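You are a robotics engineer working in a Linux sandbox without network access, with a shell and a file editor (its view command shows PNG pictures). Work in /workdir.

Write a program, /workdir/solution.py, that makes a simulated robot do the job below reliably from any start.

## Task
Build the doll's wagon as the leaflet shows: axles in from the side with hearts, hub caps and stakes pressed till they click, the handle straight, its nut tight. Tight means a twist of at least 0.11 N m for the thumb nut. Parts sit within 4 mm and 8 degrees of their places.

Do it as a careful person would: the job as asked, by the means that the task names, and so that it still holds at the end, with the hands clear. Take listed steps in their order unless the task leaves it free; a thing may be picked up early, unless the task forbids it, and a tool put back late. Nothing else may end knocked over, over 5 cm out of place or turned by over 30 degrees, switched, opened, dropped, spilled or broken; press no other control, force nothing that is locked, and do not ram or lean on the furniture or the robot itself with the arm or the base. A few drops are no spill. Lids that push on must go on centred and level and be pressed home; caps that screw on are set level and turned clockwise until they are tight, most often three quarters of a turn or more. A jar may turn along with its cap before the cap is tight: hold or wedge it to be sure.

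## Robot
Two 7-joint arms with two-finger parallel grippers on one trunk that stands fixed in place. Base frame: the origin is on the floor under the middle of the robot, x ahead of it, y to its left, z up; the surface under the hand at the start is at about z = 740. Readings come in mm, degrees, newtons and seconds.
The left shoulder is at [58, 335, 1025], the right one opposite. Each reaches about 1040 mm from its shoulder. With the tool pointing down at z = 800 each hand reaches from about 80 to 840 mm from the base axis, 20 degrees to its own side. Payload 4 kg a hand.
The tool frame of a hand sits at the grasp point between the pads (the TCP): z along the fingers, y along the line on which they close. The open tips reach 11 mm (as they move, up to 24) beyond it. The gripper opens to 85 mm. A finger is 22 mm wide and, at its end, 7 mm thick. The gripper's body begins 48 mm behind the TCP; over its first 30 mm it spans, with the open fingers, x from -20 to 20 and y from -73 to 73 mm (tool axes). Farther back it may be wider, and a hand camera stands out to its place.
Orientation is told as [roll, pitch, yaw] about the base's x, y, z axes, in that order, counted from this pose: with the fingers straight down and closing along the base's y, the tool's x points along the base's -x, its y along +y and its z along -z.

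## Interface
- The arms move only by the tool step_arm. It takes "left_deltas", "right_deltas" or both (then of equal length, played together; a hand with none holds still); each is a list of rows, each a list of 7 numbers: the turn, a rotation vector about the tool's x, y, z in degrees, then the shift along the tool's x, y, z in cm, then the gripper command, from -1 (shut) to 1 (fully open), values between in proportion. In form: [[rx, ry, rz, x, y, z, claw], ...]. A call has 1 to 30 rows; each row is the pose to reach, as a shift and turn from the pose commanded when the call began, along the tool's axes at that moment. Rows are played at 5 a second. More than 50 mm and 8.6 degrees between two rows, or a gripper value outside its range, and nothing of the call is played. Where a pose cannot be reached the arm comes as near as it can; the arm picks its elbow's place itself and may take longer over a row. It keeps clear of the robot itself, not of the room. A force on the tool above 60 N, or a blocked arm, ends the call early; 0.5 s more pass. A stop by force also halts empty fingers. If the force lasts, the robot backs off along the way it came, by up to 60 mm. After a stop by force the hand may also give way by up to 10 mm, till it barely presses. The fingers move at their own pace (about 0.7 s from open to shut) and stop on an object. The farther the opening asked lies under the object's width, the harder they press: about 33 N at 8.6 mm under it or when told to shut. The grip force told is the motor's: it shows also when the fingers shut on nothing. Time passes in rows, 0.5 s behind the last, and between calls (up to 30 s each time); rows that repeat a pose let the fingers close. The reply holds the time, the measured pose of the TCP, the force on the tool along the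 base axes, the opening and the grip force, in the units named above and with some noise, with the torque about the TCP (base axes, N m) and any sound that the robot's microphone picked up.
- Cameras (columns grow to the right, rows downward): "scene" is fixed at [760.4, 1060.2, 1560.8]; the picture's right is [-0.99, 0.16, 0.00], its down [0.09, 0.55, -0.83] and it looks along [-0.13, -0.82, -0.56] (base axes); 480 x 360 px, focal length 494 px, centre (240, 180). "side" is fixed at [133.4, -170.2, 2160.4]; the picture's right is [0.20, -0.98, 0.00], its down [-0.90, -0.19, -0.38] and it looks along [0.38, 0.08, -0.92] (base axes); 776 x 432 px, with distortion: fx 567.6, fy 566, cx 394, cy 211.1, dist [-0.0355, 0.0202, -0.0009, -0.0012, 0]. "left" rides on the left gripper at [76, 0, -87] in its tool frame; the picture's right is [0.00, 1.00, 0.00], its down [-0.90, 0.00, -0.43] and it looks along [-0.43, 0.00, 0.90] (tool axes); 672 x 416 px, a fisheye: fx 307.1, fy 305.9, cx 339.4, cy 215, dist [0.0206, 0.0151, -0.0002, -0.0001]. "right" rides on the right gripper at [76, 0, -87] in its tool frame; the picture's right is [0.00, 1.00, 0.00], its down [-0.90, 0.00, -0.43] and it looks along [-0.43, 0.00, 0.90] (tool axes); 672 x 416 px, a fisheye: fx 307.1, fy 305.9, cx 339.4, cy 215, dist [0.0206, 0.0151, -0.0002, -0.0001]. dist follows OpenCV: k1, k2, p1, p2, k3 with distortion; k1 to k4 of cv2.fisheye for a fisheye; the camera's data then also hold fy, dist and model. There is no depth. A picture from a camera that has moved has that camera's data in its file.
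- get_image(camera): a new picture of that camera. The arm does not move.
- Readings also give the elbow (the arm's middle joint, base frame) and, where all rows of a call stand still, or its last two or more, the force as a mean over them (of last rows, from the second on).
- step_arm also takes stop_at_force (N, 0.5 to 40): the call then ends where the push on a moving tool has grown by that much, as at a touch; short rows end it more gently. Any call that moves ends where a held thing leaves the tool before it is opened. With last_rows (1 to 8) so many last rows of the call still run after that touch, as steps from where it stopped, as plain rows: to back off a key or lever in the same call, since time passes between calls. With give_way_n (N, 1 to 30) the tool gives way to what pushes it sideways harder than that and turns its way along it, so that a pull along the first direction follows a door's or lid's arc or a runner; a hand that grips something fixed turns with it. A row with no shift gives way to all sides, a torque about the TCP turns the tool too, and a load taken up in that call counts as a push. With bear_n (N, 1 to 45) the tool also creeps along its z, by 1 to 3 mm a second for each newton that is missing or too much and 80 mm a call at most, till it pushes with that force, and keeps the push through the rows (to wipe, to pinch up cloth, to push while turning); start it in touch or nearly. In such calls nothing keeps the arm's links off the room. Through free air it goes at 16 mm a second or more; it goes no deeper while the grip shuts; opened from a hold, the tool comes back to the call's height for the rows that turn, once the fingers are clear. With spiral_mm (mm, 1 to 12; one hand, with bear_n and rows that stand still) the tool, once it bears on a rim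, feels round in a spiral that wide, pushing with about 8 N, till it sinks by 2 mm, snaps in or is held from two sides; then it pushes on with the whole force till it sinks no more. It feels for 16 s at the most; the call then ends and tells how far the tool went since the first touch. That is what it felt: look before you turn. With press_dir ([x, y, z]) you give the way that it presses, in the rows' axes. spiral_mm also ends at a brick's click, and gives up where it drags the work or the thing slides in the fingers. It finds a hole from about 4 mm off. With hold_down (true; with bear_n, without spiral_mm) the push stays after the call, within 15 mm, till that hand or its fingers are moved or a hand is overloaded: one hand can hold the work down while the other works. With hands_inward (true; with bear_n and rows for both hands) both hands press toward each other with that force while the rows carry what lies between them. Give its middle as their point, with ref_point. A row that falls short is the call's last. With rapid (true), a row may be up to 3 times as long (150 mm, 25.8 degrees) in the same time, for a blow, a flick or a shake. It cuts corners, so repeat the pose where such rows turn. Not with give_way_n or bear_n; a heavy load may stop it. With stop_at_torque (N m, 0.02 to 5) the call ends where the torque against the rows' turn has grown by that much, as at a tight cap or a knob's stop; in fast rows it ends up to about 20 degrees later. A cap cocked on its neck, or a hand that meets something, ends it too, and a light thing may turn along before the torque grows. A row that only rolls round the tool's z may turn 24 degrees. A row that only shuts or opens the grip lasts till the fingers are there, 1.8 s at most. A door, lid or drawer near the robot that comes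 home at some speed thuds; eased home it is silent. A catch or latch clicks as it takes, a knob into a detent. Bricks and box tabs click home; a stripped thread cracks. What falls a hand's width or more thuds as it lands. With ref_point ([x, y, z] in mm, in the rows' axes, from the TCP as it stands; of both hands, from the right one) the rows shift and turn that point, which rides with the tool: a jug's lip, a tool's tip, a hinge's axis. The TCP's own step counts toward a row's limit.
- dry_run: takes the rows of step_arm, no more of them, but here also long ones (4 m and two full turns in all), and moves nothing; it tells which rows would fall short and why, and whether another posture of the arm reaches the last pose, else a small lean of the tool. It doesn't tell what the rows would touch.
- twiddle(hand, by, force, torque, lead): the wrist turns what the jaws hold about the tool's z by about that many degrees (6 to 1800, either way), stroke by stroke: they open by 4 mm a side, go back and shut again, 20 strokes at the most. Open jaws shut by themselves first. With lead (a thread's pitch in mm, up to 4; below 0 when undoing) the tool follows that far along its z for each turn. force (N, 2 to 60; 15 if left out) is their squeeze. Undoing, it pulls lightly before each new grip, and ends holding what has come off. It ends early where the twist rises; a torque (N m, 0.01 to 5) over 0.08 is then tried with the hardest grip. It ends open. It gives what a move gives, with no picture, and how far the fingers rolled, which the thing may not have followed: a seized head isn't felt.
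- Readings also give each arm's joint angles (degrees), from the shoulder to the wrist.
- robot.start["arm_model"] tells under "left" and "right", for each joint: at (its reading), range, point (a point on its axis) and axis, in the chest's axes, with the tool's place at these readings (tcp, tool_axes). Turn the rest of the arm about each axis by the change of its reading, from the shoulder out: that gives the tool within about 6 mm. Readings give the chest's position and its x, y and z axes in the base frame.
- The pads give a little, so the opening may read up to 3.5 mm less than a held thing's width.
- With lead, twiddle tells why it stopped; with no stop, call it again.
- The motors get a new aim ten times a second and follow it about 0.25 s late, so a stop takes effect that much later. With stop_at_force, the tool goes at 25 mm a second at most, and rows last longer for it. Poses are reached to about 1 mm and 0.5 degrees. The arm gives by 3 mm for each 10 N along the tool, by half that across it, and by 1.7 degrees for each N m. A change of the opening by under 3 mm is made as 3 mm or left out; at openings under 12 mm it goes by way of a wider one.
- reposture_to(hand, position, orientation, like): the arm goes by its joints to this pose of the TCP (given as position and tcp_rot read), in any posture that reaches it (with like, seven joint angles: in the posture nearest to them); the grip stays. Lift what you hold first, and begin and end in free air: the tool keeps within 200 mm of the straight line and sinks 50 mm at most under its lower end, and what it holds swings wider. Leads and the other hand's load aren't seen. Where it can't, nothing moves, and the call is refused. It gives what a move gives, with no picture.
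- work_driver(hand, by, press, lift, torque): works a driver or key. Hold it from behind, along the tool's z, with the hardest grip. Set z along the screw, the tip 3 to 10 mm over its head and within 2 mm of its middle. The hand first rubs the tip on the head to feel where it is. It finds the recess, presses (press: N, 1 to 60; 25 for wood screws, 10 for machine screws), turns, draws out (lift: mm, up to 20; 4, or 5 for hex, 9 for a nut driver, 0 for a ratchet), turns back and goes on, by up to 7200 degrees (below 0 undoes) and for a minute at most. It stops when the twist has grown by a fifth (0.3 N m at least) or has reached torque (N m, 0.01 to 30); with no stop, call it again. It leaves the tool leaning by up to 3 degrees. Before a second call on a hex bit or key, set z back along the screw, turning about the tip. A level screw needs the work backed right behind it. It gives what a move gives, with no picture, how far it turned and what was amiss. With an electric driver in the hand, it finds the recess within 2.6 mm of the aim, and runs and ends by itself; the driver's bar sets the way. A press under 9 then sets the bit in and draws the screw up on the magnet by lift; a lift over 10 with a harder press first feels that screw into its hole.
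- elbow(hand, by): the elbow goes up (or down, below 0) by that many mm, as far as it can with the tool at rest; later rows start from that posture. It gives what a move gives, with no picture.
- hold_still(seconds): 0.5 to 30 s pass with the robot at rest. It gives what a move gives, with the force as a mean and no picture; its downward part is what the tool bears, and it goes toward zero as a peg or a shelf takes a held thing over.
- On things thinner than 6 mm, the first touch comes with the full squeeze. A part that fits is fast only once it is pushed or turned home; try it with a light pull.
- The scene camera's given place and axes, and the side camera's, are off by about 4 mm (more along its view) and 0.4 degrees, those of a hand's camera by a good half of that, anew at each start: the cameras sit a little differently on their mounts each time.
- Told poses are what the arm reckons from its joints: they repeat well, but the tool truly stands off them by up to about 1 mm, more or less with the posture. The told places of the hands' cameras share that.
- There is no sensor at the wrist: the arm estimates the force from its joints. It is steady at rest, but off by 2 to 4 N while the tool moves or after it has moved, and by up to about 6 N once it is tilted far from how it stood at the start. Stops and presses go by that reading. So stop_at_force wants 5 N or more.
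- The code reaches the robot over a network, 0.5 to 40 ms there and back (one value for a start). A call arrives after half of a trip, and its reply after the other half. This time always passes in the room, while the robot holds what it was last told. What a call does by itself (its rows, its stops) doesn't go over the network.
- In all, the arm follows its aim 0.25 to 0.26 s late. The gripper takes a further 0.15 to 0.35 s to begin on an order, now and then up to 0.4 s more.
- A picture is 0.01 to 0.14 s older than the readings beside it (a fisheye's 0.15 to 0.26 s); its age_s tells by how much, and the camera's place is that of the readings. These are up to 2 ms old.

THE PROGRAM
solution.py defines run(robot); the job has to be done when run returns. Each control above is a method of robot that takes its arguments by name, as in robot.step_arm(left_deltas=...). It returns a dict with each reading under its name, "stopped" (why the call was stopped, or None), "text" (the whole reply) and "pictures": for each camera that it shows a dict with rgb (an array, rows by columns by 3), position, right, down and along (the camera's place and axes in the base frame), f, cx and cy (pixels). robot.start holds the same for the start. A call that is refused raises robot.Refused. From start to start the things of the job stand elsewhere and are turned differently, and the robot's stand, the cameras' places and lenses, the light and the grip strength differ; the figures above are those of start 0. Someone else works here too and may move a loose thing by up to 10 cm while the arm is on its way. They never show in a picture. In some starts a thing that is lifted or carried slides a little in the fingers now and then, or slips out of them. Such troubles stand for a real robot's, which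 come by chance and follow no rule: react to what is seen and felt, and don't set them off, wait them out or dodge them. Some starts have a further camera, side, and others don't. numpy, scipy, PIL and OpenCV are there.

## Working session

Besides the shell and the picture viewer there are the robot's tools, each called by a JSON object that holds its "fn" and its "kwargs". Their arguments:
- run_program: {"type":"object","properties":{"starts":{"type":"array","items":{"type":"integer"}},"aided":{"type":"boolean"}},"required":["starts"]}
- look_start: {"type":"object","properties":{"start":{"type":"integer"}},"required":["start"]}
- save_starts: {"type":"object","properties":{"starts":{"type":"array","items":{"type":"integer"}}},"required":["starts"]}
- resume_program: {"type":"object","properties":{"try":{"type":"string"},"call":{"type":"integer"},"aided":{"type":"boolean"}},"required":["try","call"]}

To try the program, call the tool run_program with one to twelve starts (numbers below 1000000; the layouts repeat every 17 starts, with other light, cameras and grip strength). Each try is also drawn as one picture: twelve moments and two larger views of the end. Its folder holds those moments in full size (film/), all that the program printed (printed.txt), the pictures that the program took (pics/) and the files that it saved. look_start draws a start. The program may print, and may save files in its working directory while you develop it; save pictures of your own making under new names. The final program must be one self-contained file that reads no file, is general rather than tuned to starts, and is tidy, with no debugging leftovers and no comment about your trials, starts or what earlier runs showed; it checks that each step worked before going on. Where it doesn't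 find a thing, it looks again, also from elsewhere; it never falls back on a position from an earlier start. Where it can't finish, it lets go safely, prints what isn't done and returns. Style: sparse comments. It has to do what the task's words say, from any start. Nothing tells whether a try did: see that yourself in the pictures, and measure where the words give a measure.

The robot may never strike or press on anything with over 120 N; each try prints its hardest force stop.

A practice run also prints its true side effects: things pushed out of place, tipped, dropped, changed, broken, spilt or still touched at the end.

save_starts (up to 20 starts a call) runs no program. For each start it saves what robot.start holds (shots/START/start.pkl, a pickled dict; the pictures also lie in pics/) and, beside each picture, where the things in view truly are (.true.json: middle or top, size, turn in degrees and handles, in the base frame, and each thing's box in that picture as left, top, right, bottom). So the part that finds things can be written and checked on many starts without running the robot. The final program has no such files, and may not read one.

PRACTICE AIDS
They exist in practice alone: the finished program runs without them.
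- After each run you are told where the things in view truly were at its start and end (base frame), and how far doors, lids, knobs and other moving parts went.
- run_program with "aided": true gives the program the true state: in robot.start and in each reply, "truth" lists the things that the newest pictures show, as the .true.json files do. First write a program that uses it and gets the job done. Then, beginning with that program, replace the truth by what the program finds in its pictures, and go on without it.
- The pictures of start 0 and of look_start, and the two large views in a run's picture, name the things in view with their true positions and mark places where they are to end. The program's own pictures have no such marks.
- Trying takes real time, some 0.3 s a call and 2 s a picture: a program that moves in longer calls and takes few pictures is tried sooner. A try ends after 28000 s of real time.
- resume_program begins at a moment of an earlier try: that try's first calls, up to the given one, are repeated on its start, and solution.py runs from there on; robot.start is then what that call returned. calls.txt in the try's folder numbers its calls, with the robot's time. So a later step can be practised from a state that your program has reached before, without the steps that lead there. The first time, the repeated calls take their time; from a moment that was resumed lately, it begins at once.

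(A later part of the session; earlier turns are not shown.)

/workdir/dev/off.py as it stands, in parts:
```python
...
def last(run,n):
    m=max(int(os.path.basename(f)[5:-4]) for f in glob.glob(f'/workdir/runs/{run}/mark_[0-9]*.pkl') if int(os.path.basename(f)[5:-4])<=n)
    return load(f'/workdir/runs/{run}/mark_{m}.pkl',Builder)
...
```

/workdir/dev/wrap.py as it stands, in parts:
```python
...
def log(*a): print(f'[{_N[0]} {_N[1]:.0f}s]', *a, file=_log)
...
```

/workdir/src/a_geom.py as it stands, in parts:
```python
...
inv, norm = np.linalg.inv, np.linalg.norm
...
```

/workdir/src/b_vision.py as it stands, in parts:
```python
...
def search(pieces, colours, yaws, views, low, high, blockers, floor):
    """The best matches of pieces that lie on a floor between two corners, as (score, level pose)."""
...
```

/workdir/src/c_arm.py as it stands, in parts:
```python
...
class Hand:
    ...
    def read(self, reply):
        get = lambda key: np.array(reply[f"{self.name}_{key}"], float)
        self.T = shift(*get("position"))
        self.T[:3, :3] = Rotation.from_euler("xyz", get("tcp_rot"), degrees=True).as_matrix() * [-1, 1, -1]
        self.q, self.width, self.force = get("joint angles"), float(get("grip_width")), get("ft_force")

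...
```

```bash
cd /workdir && python3 - <<'E'
import glob,re,numpy as np
n=0
for f in sorted(glob.glob('/workdir/runs/0[456][0-9]_*/log.txt')):
    if not re.search('04[679]|05[14579]|061',f): continue
    L=open(f).read().split('\n')
    for i,l in enumerate(L):
        if '<genexpr> wheel' in l and 'ok' in l:
            for j in range(i,i+10):
                if "{'stop_at_force': 5}" in L[j]:
                    n+=1
                    if 'force on the tool changed' in L[j]:
                        p=[np.array(re.search(r' \d+ \[([^\]]*)\] w',L[k])[1].split(),float) for k in(j-1,j)]
                        print(f[14:27],re.search(r'F \[[^\]]*\]',L[j-1])[0],re.search(r'F \[[^\]]*\]',L[j])[0],np.linalg.norm(p[1]-p[0]).round(1), any('not on the axle' in x for x in L[j:j+25]))
                    break
print(n)
E
H=40 W=170 ./tr 061_start2064 175 335
```

```text
047_start2006 F [-0.2  1.   1.7] F [-0.2 -0.9  2.5] 25.2 False
049_start2019 F [-0.5  0.1 -1.4] F [ 1.2 -3.2  0.5] 16.0 False
051_start2025 F [ 1.6 -2.2  1.1] F [ 0.6 -1.4 -1.7] 23.7 False
061_start2064 F [-0.5  0.1  0.5] F [ 0.6  0.6 -2.6] 18.3 True
061_start2065 F [ 0.1  1.5 -0.3] F [ 0.4  0.1 -0.6] 10.5 False
144
175 fit#24 <genexpr> wheel on - q=0.94 ok moved [-0.3 1.2 -0. ] [-0.1 0.3 0.4] 
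175 fit#25 in_hand axle 2 snug final [-0.1 -0. -0.9] q=0.87/0.88 gain 1 snug [-0.1 0. -0.6] slid [-0.1 0.1 -1. ] 0.3 was now 
178 step_ l 17 [364.7 170. 799.9] w 5.5 F [ 0.6 0.6 -2.6] f5   row 12 FORCE
193 TROUBLE the wheel is not on the axle attempt:2123 fit_axle:1787
193 > tidy_up
202 fit#26 see_body body on - q=0.91 ok moved [0.1 0. 0. ] [-0. 0. -0.] 
202 > locate wheel [438.9 130. 774. ]
212 fit#30 recognise wheel ok propped moved [ 8.2 -4. -0.7] at [447.2 126. 773.3] 
212 > locate axle [623.5 3.8 750.5]
220 fit#34 recognise axle ok moved [-0.1 -0.8 -3.9] at [623.4 3. 746.6] 
220 STEP front axle
225 fit#35 see_body body on - q=0.90 ok moved [-0.2 0.1 0. ] [-0. 0. 0.] 
225 > take left axle [623.4 3. 746.6] slant 88 at [ 18.9 0. -90.8] open 20 pen 0.5
232 fit#37 reach axle on - q=0.97 ok moved [0.1 0.3 0. ] [-0. 0. -0.1] 
246 fit#38 <genexpr> wheel on - q=0.93 ok moved [ 1.4 1.8 -0. ] [-0. 0.4 -1.1] 
246 fit#39 in_hand axle 2 snug final [-0.1 0.1 -0.3] q=0.93/0.93 gain 1 snug [-0.1 0.1 -0.2] slid [-0.3 0.1 -0.3] 0.6 was now 
261 fit#41 in_hand axle 2 snug final [ 0.4 0.1 -0.4] q=0.84/0.88 gain -2 snug [ 0.4 0.1 -0.6] slid [-2.9 0.1 -2.1] 2.4 was now 
266 fit#42 reach body on - q=0.77 ok moved [ 0.1 -0.1 0. ] [-0. -0. 0.1] 
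270 > insert left axle [623.6 4.6 813.8]
272 step_ l 28 [616.5 -39.3 804.2] w 5.5 F [-0.2 0.1 -0.3] f5   row 9 FORCE
280 step_ l 13 [611.3 -66.5 806.3] w 0.0 F [ 0.5 -2.3 4. ] f10   row 4 FORCE
280 TROUBLE something slipped from the left hand _dropping:2308 play:746
280 > tidy_up
281 step_ l 11 [616.5 -33.2 814.8] w 0.0 F [-1. -1.8 -0.3]   row 5 the held thing left the tool; the commanded pose is now the measured one
291 fit#43 see_body body on - q=0.86 ok moved [-0. -0.8 0. ] [-0. 0. 0.1] 
291 > locate wheel [ 596.2 -152.3 790. ]
298 fit#45 recognise wheel ok propped moved [ 6.4 33.1 -9.3] at [ 602.6 -119.2 780.7] 
298 > locate axle [609.6 -75.8 786.8]
305 fit#48 recognise axle ok propped moved [ -2.7 -19.9 3.4] at [606.9 -95.8 790.2] 
305 STEP front axle
308 fit#49 see_body body on - q=0.90 ok moved [ 0.6 -0.2 0. ] [-0. 0. 0.1] 
308 > take left axle [606.9 -95.8 790.2] slant 69 at [ 16.9 0. -112.3] open 20 pen 0.2
314 fit#51 reach axle on - q=0.73 ok moved [-0.7 -2. 0. ] [-0. 0. 0.2] 
330 fit#52 doubt body q=0.02 FAIL moved [-0.2 -0. 0. ] [0. 0. 0.1] 
330 TROUBLE the wagon is not where it was fit_axle:1788 still_there:1664
330 > tidy_up
331 step_ l 10 [631.3 124.8 902.7] w 0.0 F [-2.4 -0.3 0.5] {'heard': 'thud', ' row 7 the held thing left the tool; the commanded pose is now the measured one
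331 TROUBLE something slipped from the left hand _dropping:2308 play:746
331 > tidy_up
332 > locate body [ 566.1 -176.5 767.9]
```

```bash
cd /workdir && H=16 W=190 ./tr 061_start2062 1100 1160; echo; H=14 W=190 ./tr 061_start2066 1665 1720; echo; H=20 W=190 ./tr 061_start2068 590 680
```

```text
1100 STEP right rail
1106 fit#152 see_body body on - q=0.89 ok moved [ 0.3 -0.4 0. ] [-0. 0. 0.] 
1106 > take right long rail [ 607.9 -462.3 745. ] slant 180 at [ 0. 0. 25.9] open 36 pen 0.0
1113 fit#154 reach long rail on - q=1.00 ok moved [ 0.1 0.2 -0. ] [-0. 0. -0.] 
1118 > present right long rail [ 607.9 -462.3 805.4]
1120 INJ drop ['long rail'] [ 549.5 -131.7 895.6]
1122 TROUBLE injected travel:843 _dropping:2307
1122 > tidy_up
1130 fit#155 see_body body on - q=0.72 ok moved [ 0.3 -0.1 0. ] [-0. 0. -0.1] 
1130 > locate long rail [ 543.5 -120.8 874.7]
1140 fit#158 recognise long rail ok propped moved [ 3.9 18.9 -45.1] at [ 547.4 -101.9 829.6] 
1140 STEP right rail
1140 TROUBLE the wagon cannot be moved move_aside:1444 bring:1379
1140 > tidy_up
1145 fit#159 see_body body on - q=0.84 ok moved [-0.6 0. 0. ] [ 0. 0. -0.1] 
1145 STEP right rail

1666 fit#247 reach handle on - q=0.94 ok moved [-0.5 -0.5 -0. ] [0. 0. 0.] 
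1671 > present left handle [ 310.7 -158.2 804.1]
1675 INJ drop ['handle'] [460.5 -72.6 933.5]
1677 TROUBLE injected travel:843 _dropping:2307
1677 > tidy_up
1684 fit#248 see_body body on - q=0.85 ok moved [-0. -0.2 -0. ] [-0. -0. -0.] 
1684 > locate handle [451.8 -27. 923.3]
1694 fit#250 recognise handle ok propped moved [ 6.2 -34.4 -153.9] at [457.9 -61.3 769.5] 
1694 STEP handle
1694 TROUBLE the wagon cannot be moved move_aside:1444 bring:1379
1694 > tidy_up
1699 fit#251 see_body body on - q=0.85 ok moved [ 0.2 -0. -0. ] [-0. -0. -0.] 
1699 STEP handle
1699 TROUBLE the wagon cannot be moved move_aside:1444 bring:1379

598 INJ drop ['body', 'wheel', 'wheel', 'wheel', 'wheel', 'axle', 'axle', 'cap', 'cap'] [ 480. -65.5 1044.5]
600 TROUBLE injected travel:843 _dropping:2307
600 > tidy_up
601 > locate body [514.7 -58. 917.2]
613 fit#80 recognise body FAIL moved [0. 0. 0.] at [514.7 -58. 917.2] 
646 fit#81 recognise body FAIL moved [0. 0. 0.] at [514.7 -58. 917.2] 
654 fit#82 doubt stake q=0.00 FAIL moved [0. 0. 0.] [ 0. -0. -0.] 
654 fit#83 recognise stake ok propped moved [98. 85.9 22. ] at [801.7 72.3 769.4] 
654 fit#84 recognise body ok propped moved [ 174. 83.1 -129.4] at [688.7 25.1 787.8] 
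654 STEP rear left stake
654 TROUBLE the wagon cannot be moved move_aside:1444 bring:1379
654 > tidy_up
660 fit#85 see_body body on - q=0.83 ok moved [-0.3 1.5 -0. ] [ 0. -0. 0.] 
660 STEP rear left stake
660 TROUBLE the wagon cannot be moved move_aside:1444 bring:1379
660 > tidy_up
663 fit#86 see_body body on - q=0.83 ok moved [ 0.3 0.3 -0. ] [-0. -0. 0.] 
663 STEP rear left stake
663 TROUBLE the wagon cannot be moved move_aside:1444 bring:1379
663 > tidy_up
```

```bash
cd /workdir && python3 - <<'E'
import glob,re,collections
for f in sorted(glob.glob('/workdir/runs/0[45][0-9]_*/log.txt')):
    if not re.search('04[679]|05[14579]',f): continue
    L=open(f).read().split('\n');last={};t0={}
    for i,l in enumerate(L):
        m=re.search(r'> take (left|right) ([a-z ]+?) +\[',l)
        if m: last[m[1]]=m[2]
        m=re.search(r"^\[\d+ (\d+)s\] +step_ (l|r) .*stop_at_force': 12",l)
        if m: t0[m[2]]=int(m[1])
        m=re.search(r'(\d+)s\] TROUBLE something slipped from the (\w+) hand (.*)',l)
        if m: print(last.get(m[2])[:7],int(m[1])-t0.get(m[2][0],0),re.findall(r"'(\w+):",m[3])[-4][:9],end=' | ')
E
echo; ./lg 061_start2064 . 150 | awk '{k=substr($1,2)+0} k>=266 && k<=281'; H=44 W=150 ./tr 061_start2063 505 700
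```

```text
stake 6 g | handle 6 present | long ra 6 g | stake 3 lift | stake 10 present | short r 8 present | stake 2 lift | axle 6 travel | body 8 g | axle 5 wheel_on_ | cap 3 lift | nut 3 lift | handle 5 g | axle 3 lift | wheel 13 both_view | handle 3 lift | stake 6 present | short r 9 present | stake 5 travel | short r 13 g | wheel 13 present | stake 15 present | wheel 14 both_view | wheel 10 present | stake 9 present | long ra 10 present | stake 8 present | body 3 lift | cap 11 present | short r 6 present | short r 3 lift | short r 8 present | short r 8 present | short r 9 present | handle 5 present | body 4 _att | stake 3 lift | stake 4 lift | stake 14 g | short r 7 present | long ra 3 lift | short r 5 present | stake 7 g | long ra 21 present | body 13 g | short r 6 present | handle 16 g | 
[266 531s] fit#42 reach body on - q=0.77 ok moved [ 0.1 -0.1 0. ] [-0. -0. 0.1] 
[267 532s] step_ r 3 [ 580.3 -242.4 858. ] w 42.3 F [-0.6 0.2 1. ] 
[268 534s] step_ r 5 [ 582.4 -227.1 830.8] w 42.3 F [-1. -0.9 2.2] 
[269 536s] step_ r 7 [ 585.5 -210.5 801.3] w 42.3 F [-1.1 0.9 1.1] {'stop_at_force': 12} 
[270 538s] step_ r 3 [ 585.4 -210.9 801.7] w 22.1 F [0.2 0.8 2.2] 
[270 538s] > insert left axle [623.6 4.6 813.8]
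[271 539s] step_ l 6 [617.4 -32.5 804.3] w 5.5 F [-0.7 -0.8 -0.3] 
[272 542s] step_ l 28 [616.5 -39.3 804.2] w 5.5 F [-0.2 0.1 -0.3] {'stop_at_force': 5}  stopped in row 9 (left hand): FORCE
[273 543s] step_ l 5 [618.3 -28.5 804.5] w 5.5 F [ 0.1 -1.8 0.5] 
[274 544s] step_ l 4 [617.7 -32.5 801.7] w 5.5 F [-2. 0.8 -0.5] 
[275 550s] step_ l 28 [610.9 -71. 801.9] w 5.5 F [-0.4 0.7 -1.4] {'stop_at_force': 5} 
[276 554s] step_ l 13 [607.4 -88.3 801.9] w 5.5 F [ 1.1 -0.3 1.7] {'stop_at_force': 5} 
[277 555s] step_ l 3 [607.4 -88.3 801.9] w 20.0 F [ 1.1 -0.5 1.9] 
[278 557s] step_ l 5 [611.4 -64.7 803.2] w 20.0 F [-0.7 -1.8 -0.7] 
[279 558s] step_ l 3 [611.3 -64.9 803.7] w 5.3 F [-0.8 -1.2 1.3] 
[280 560s] step_ l 13 [611.3 -66.5 806.3] w 0.0 F [ 0.5 -2.3 4. ] {'stop_at_force': 10}  stopped in row 4 (left hand): FORCE
[280 560s] TROUBLE something slipped from the left hand ['fit_axle:1802', 'line:756', 'lines:753', '_dropping:2308', 'play:746']
[280 560s] > tidy_up
[281 561s] step_ l 11 [616.5 -33.2 814.8] w 0.0 F [-1. -1.8 -0.3]  stopped in row 5 (left hand): the held thing left the tool; the commanded pose is n
505 > present left wheel [593.5 235. 833.8]
508 INJ drop ['wheel'] [480.5 -32.2 820.8]
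510 TROUBLE injected travel:843 _dropping:2307
510 > tidy_up
516 fit#73 see_body body on - q=0.86 ok moved [ 0.5 -0.3 0. ] [ 0. -0. 0.1] 
516 > locate wheel [452.7 -68.8 806.9]
527 fit#76 recognise wheel ok moved [-70.5 -9.9 -59.9] at [382.2 -78.8 747. ] 
535 fit#77 recognise wheel ok moved [-0.1 -0.1 -0. ] at [382.1 -78.8 747. ] 
535 STEP second front wheel
541 fit#78 see_body body on - q=0.86 ok moved [ 0. -0. 0.] [ 0. -0. -0.1] 
541 > take left wheel [537.2 239.3 774. ] slant 90 at [-10.9 0. -6. ] open 78 pen 0.0
546 fit#80 reach wheel on - q=0.98 ok moved [-0.4 0.2 -0. ] [0. 0. 0.2] 
551 > present left wheel [536.8 240.1 834.1]
561 fit#82 in_hand wheel 2 snug final [0.5 0.1 0.1] q=0.99/1.00 gain -0 snug [ 0.4 0.1 -0.1] slid [ 0.6 0.2 -0.3] -0.2 was now 
561 > push_home right 
568 > insert left wheel [447.8 -75.6 806. ]
574 fit#83 sits wheel on body q=1.00 ok moved [-0.1 -0.6 3.2] [-0.2 -0.3 -0.1] 
575 STEP second rear wheel
580 fit#84 see_body body on - q=0.83 ok moved [-0.1 -0.1 0. ] [ 0. -0. -0.1] 
580 fit#85 sits wheel on body q=0.89 ok moved [-0. 1.4 1.2] [-0.5 -0.4 -0.1] 
580 > take left wheel [382.1 -78.8 747. ] slant 53 at [ -9.3 -0. -17.8] open 78 pen 0.9
591 fit#87 reach wheel on - q=0.96 ok moved [-0.3 0.2 -0. ] [ 0. -0. 1.1] 
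596 > present left wheel [381.8 -78.2 806.9]
609 fit#89 in_hand wheel 2 snug final [0.4 0.3 0.8] q=0.96/0.97 gain 3 snug [0.2 0.2 0.7] slid [0.4 0.3 1. ] 1.8 was now 
609 > push_home right 
614 step_ r 6 [ 571.4 -284.4 801.5] w 0.0 F [ 0.8 -2.4 2.4] f6   row 6 FORCE
614 > insert left wheel [571.5 -76.4 805. ]
616 step_ l 24 [571. -87.2 794.6] w 55.6 F [ 1. 0.3 -0.2] f5   row 11 FORCE
619 step_ l 24 [571.5 -89.2 792.5] w 55.6 F [ 2.5 -0.4 -1.3] f5   row 13 FORCE
622 step_ l 24 [569.8 -92.8 792.9] w 55.6 F [ 1.4 0.2 -2.3] f5   row 16 FORCE
625 step_ l 24 [569.8 -96.8 795.3] w 55.6 F [ 3. 0.9 -0.7] f5   row 17 FORCE
628 step_ l 24 [571.1 -99. 796.6] w 55.6 F [ 1.8 -1.1 -3.1] f5   row 19 FORCE
631 step_ l 24 [573.1 -99.7 794.9] w 55.6 F [ 1.3 1.9 -1.1] f5   row 19 FORCE
634 step_ l 24 [ 573.1 -102.6 793. ] w 55.6 F [ 2.7 0.2 -1.9] f5   row 22 FORCE
641 fit#90 sits wheel on body q=0.05 FAIL moved [-7.3 1.5 3.9] [-1.4 0.2 -1.1] 
652 fit#91 sits wheel on body q=0.04 FAIL moved [ 0. 2.9 -1. ] [ 2. -0. 0.2] 
652 > locate wheel [ 571.2 -127.1 782.5]
662 fit#94 recognise wheel ok moved [ -2.7 48.8 -35.5] at [568.5 -78.3 747. ] 
662 TROUBLE the wheel is not at its place release:1688 confirm:1711
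662 > tidy_up
668 fit#95 see_body body on - q=0.84 ok moved [-5.2 3.6 0. ] [ 0. -0. 2.5] 
668 fit#96 recognise body ok moved [-0. 0. 0.] at [ 468. -186.6 767.9] 
668 STEP second rear wheel
671 fit#97 see_body body on - q=0.85 ok moved [0.1 0.2 0. ] [ 0. -0. -0.1] 
```

```bash
cd /workdir && python3 - <<'E'
import cv2,numpy as np
a=[cv2.imread(f'runs/061_start{s}/film.png')[600:,640:] for s in (2066,2061)]+[cv2.imread('runs/061_start2066/fits/250_1.jpg')[::2,::2][:400,:640],cv2.imread('runs/061_start2065/film.png')[600:,640:]]
cv2.imwrite('v/a.png',np.vstack([np.hstack(a[:2]),np.hstack(a[2:])]))
E
```

```text
(no output)
```

View /workdir/v/a.png

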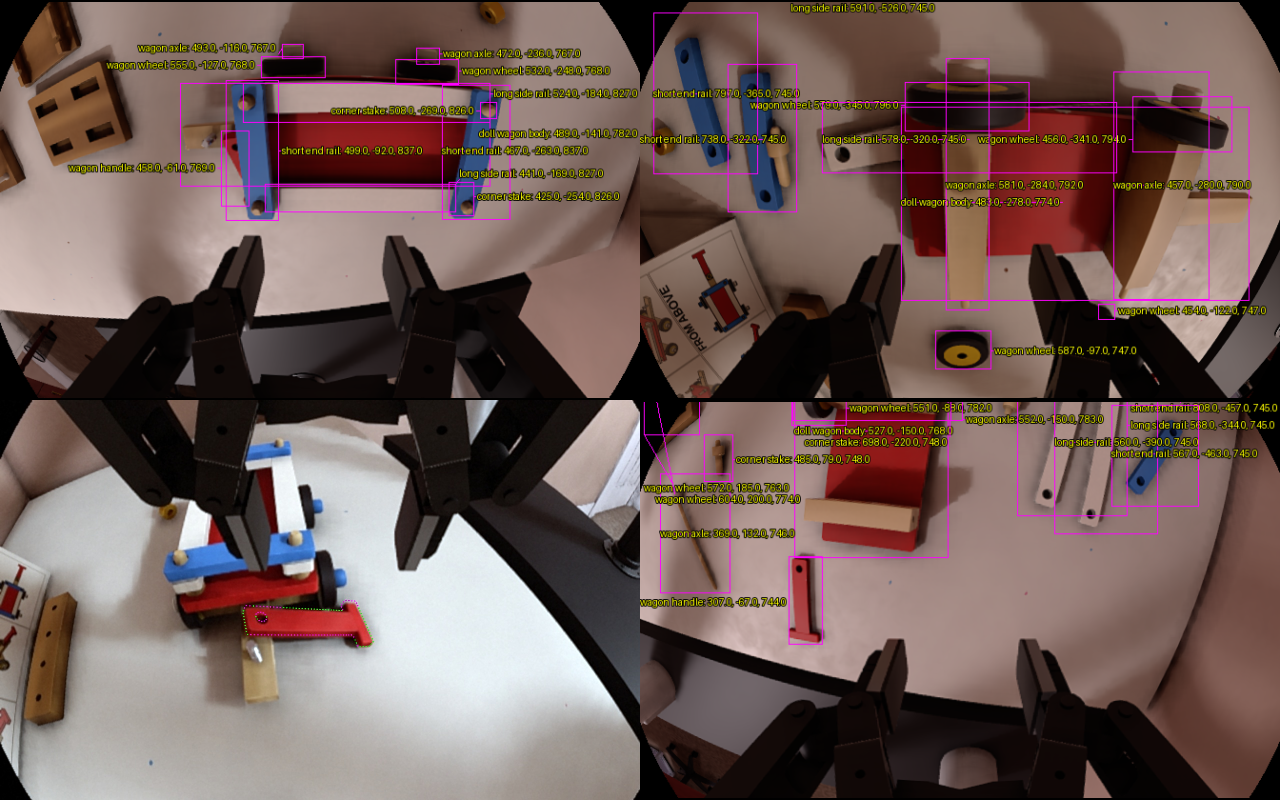

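```bash
cd /workdir && ./lg 061_start2063 . 140 | awk '{k=substr($1,2)+0} k>=608 && k<=618';  H=24 W=150 ./tr 061_start2063 671 800 | grep -v "f5 "
```

```text
[609 1136s] fit#88 doubt body q=0.85 ok moved [0. 0.1 0. ] [-0. -0. 0.1] 
[609 1136s] fit#89 in_hand wheel 2 snug final [0.4 0.3 0.8] q=0.96/0.97 gain 3 snug [0.2 0.2 0.7] slid [0.4 0.3 1. ] 1.8 was now 
[609 1136s] > push_home right 
[610 1139s] step_ r 3 [ 593.9 -114.6 922.3] w 0.0 F [-1.7 -1.1 0.4] 
[611 1142s] step_ r 9 [ 571.1 -301.5 849.9] w 0.0 F [0.8 1.1 0.2] 
[612 1144s] step_ r 6 [ 572.1 -302.1 801.4] w 0.0 F [-0.1 -0.8 3.7] 
[613 1145s] step_ r 6 [ 572.6 -289.8 801.9] w 0.0 F [ 0.6 -4.2 3.8] {'stop_at_force': 9} 
[614 1147s] step_ r 6 [ 571.4 -284.4 801.5] w 0.0 F [ 0.8 -2.4 2.4] {'stop_at_force': 6}  stopped in row 6 (right hand): FORCE
[614 1147s] > insert left wheel [571.5 -76.4 805. ]
[615 1148s] step_ l 5 [570.4 -78.2 793.9] w 55.6 F [ 3.6 0.4 -1.1] 
[616 1151s] step_ l 24 [571. -87.2 794.6] w 55.6 F [ 1. 0.3 -0.2] {'stop_at_force': 5}  stopped in row 11 (left hand): FORCE
[617 1153s] step_ l 5 [571. -73.9 794. ] w 55.6 F [ 2.2 -2. -1.2] 
[618 1154s] step_ l 4 [571.1 -77.9 791.7] w 55.6 F [ 2.8 0.9 -0.8] 
671 fit#97 see_body body on - q=0.85 ok moved [0.1 0.2 0. ] [ 0. -0. -0.1] 
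671 fit#98 sits wheel on body q=0.92 ok moved [-0.9 0. 1.9] [-0.7 0.3 0.2] 
671 > take left wheel [568.5 -78.3 747. ] slant 53 at [ -9.3 -0. -17.8] open 78 pen 0.9
678 fit#100 reach wheel on - q=0.97 ok moved [-0.2 -0.1 -0. ] [ 0. -0. 2.] 
683 TROUBLE the fingers missed the wheel take:1328 reach:1321
683 > tidy_up
687 fit#101 see_body body on - q=0.85 ok moved [ 0. -0.5 0. ] [ 0. -0. -0.] 
687 > locate wheel [568.2 -78.4 747. ]
705 fit#105 recognise wheel ok moved [86.4 5.7 0. ] at [654.6 -72.7 747. ] 
713 fit#106 recognise wheel ok moved [-0.2 0.1 -0. ] at [654.4 -72.7 747. ] 
713 STEP second rear wheel
719 fit#107 see_body body on - q=0.84 ok moved [0.1 0.3 0. ] [ 0. -0. 0.] 
719 fit#108 sits wheel on body q=0.94 ok moved [-1.1 0.1 2.1] [-0.5 0.1 0.2] 
719 > take left wheel [654.4 -72.7 747. ] slant 45 at [ -6.3 -0. -18.9] open 78 pen 1.1
729 fit#110 reach wheel on - q=0.97 ok moved [-0.4 -0.1 -0. ] [ 0. 0. -0.3] 
734 > present left wheel [653.9 -73.1 806.3]
744 fit#112 in_hand wheel 2 snug final [ 0.1 0.2 -0.2] q=0.95/0.96 gain 8 snug [-0. 0.2 -0.1] slid [-0.1 0.2 -0.1] -0.0 was now 
744 > push_home right 
750 step_ r 6 [ 570.6 -279.5 802.3] w 0.0 F [-0.1 -0.8 1.9] f6   row 4 FORCE
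750 > insert left wheel [560.6 -68.4 806.5]
```

```bash
cd /workdir && H=40 W=150 ./tr 061_start2063 750 1100 | cut -c1-130; python3 - <<'E'
import cv2,numpy as np
a=[cv2.resize(cv2.imread(f'runs/061_start2063/fits/{s}.jpg'),None,fx=.6,fy=.6,interpolation=cv2.INTER_AREA) for s in ('089_0','089_1','090_0','091_1')]
cv2.imwrite('v/a.png',np.vstack([np.hstack(a[:2]),np.hstack(a[2:])]))
E
```

```text
750 step_ r 6 [ 570.6 -279.5 802.3] w 0.0 F [-0.1 -0.8 1.9] f6   row 4 FORCE
750 > insert left wheel [560.6 -68.4 806.5]
752 step_ l 24 [561.5 -90. 791.7] w 55.6 F [ 3.5 0.7 -2.5] f5   row 19 FORCE
755 step_ l 24 [560.3 -79.4 789. ] w 55.6 F [ 0.8 0. -0.2] f5   row 10 FORCE
758 step_ l 24 [559.9 -94.9 790.5] w 55.6 F [ 2. -0.2 -1.6] f5   row 22 FORCE
761 step_ l 24 [559.6 -96.7 791.9] w 55.6 F [-0.1 1.6 -2.7] f5   row 23 FORCE
765 fit#113 sits wheel on body q=0.09 FAIL moved [-0.9 0.2 0. ] [-0.7 0.1 0.5] 
777 fit#114 sits wheel on body q=0.09 FAIL moved [ 0.3 3.9 -0. ] [-1.5 0. 5.3] 
777 > locate wheel [ 562.8 -119.3 782.5]
785 fit#115 doubt body q=0.27 FAIL moved [-0.5 0.9 0. ] [ 0. -0. 0.2] 
785 fit#116 recognise body FAIL moved [0. 0. 0.] at [ 467.9 -186.8 767.9] 
785 fit#118 recognise wheel ok moved [ -7.7 40.2 -35.5] at [555.1 -79. 747. ] 
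785 TROUBLE the wheel is not at its place release:1688 confirm:1711
785 > tidy_up
791 fit#119 see_body body on - q=0.83 ok moved [-5.3 4.4 0. ] [ 0. -0. 4.1] 
791 fit#120 recognise body ok moved [-0. 0. 0.] at [ 462.5 -182.4 767.9] 
791 STEP second rear wheel
791 > take right body [ 462.5 -182.4 767.9] slant 0 at [-62. 0. -50.2] open 42 pen 0.0
798 fit#121 reach body on - q=0.85 ok moved [ 0.7 -0. 0. ] [-0. -0. -0.2] 
803 INJ drop ['body', 'wheel', 'wheel', 'wheel', 'axle', 'axle'] [ 560.3 -171. 792.9]
805 TROUBLE injected lines:753 _dropping:2307
805 > tidy_up
806 > locate body [ 463.3 -182.7 789.2]
816 fit#125 recognise body ok moved [ 0.9 0.6 -20.5] at [ 464.2 -182.2 768.7] 
816 STEP second rear wheel
816 > take right body [ 464.2 -182.2 768.7] slant 0 at [-62. 0. -50.2] open 42 pen 0.0
820 fit#126 reach body on - q=0.92 ok moved [0. 0.3 0. ] [-0. -0. -0.1] 
825 > set_down right body [ 464.5 -181.2 828.2]
833 fit#127 leave body on - q=0.88 ok moved [ 0.7 -0.3 0. ] [-0. -0. 0.1] 
839 fit#128 see_body body on - q=0.81 ok moved [-0.6 -0.2 0. ] [ 0. -0. 0.2] 
839 fit#129 sits wheel on body q=0.90 ok moved [-0.2 -0. 1.9] [-0.6 -0.2 0.1] 
839 > take left wheel [555.1 -79. 747. ] slant 53 at [ -9.3 -0. -17.8] open 78 pen 1.4
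849 fit#131 reach wheel on - q=0.94 ok moved [-0.2 -0. -0. ] [ 0. -0. -0.] 
854 > present left wheel [555. -78.5 807. ]
868 fit#133 in_hand wheel 2 snug final [-0.3 0.3 0.5] q=0.96/0.97 gain 7 snug [-0.3 0.2 0.4] slid [-0.7 0.4 0.7] -0.7 was now 
868 > push_home right 
873 step_ r 6 [ 573.4 -283.4 801. ] w 0.0 F [ 1.4 -2.5 3.4] f6   row 6 FORCE
873 > insert left wheel [571.6 -76.5 805.7]
875 step_ l 24 [569.7 -82.9 793. ] w 55.6 F [ 2. 0.7 -2. ] f5   row 7 FORCE
878 step_ l 24 [570.9 -88.1 792. ] w 55.6 F [ 1. -1. -2.1] f5   row 13 FORCE
```

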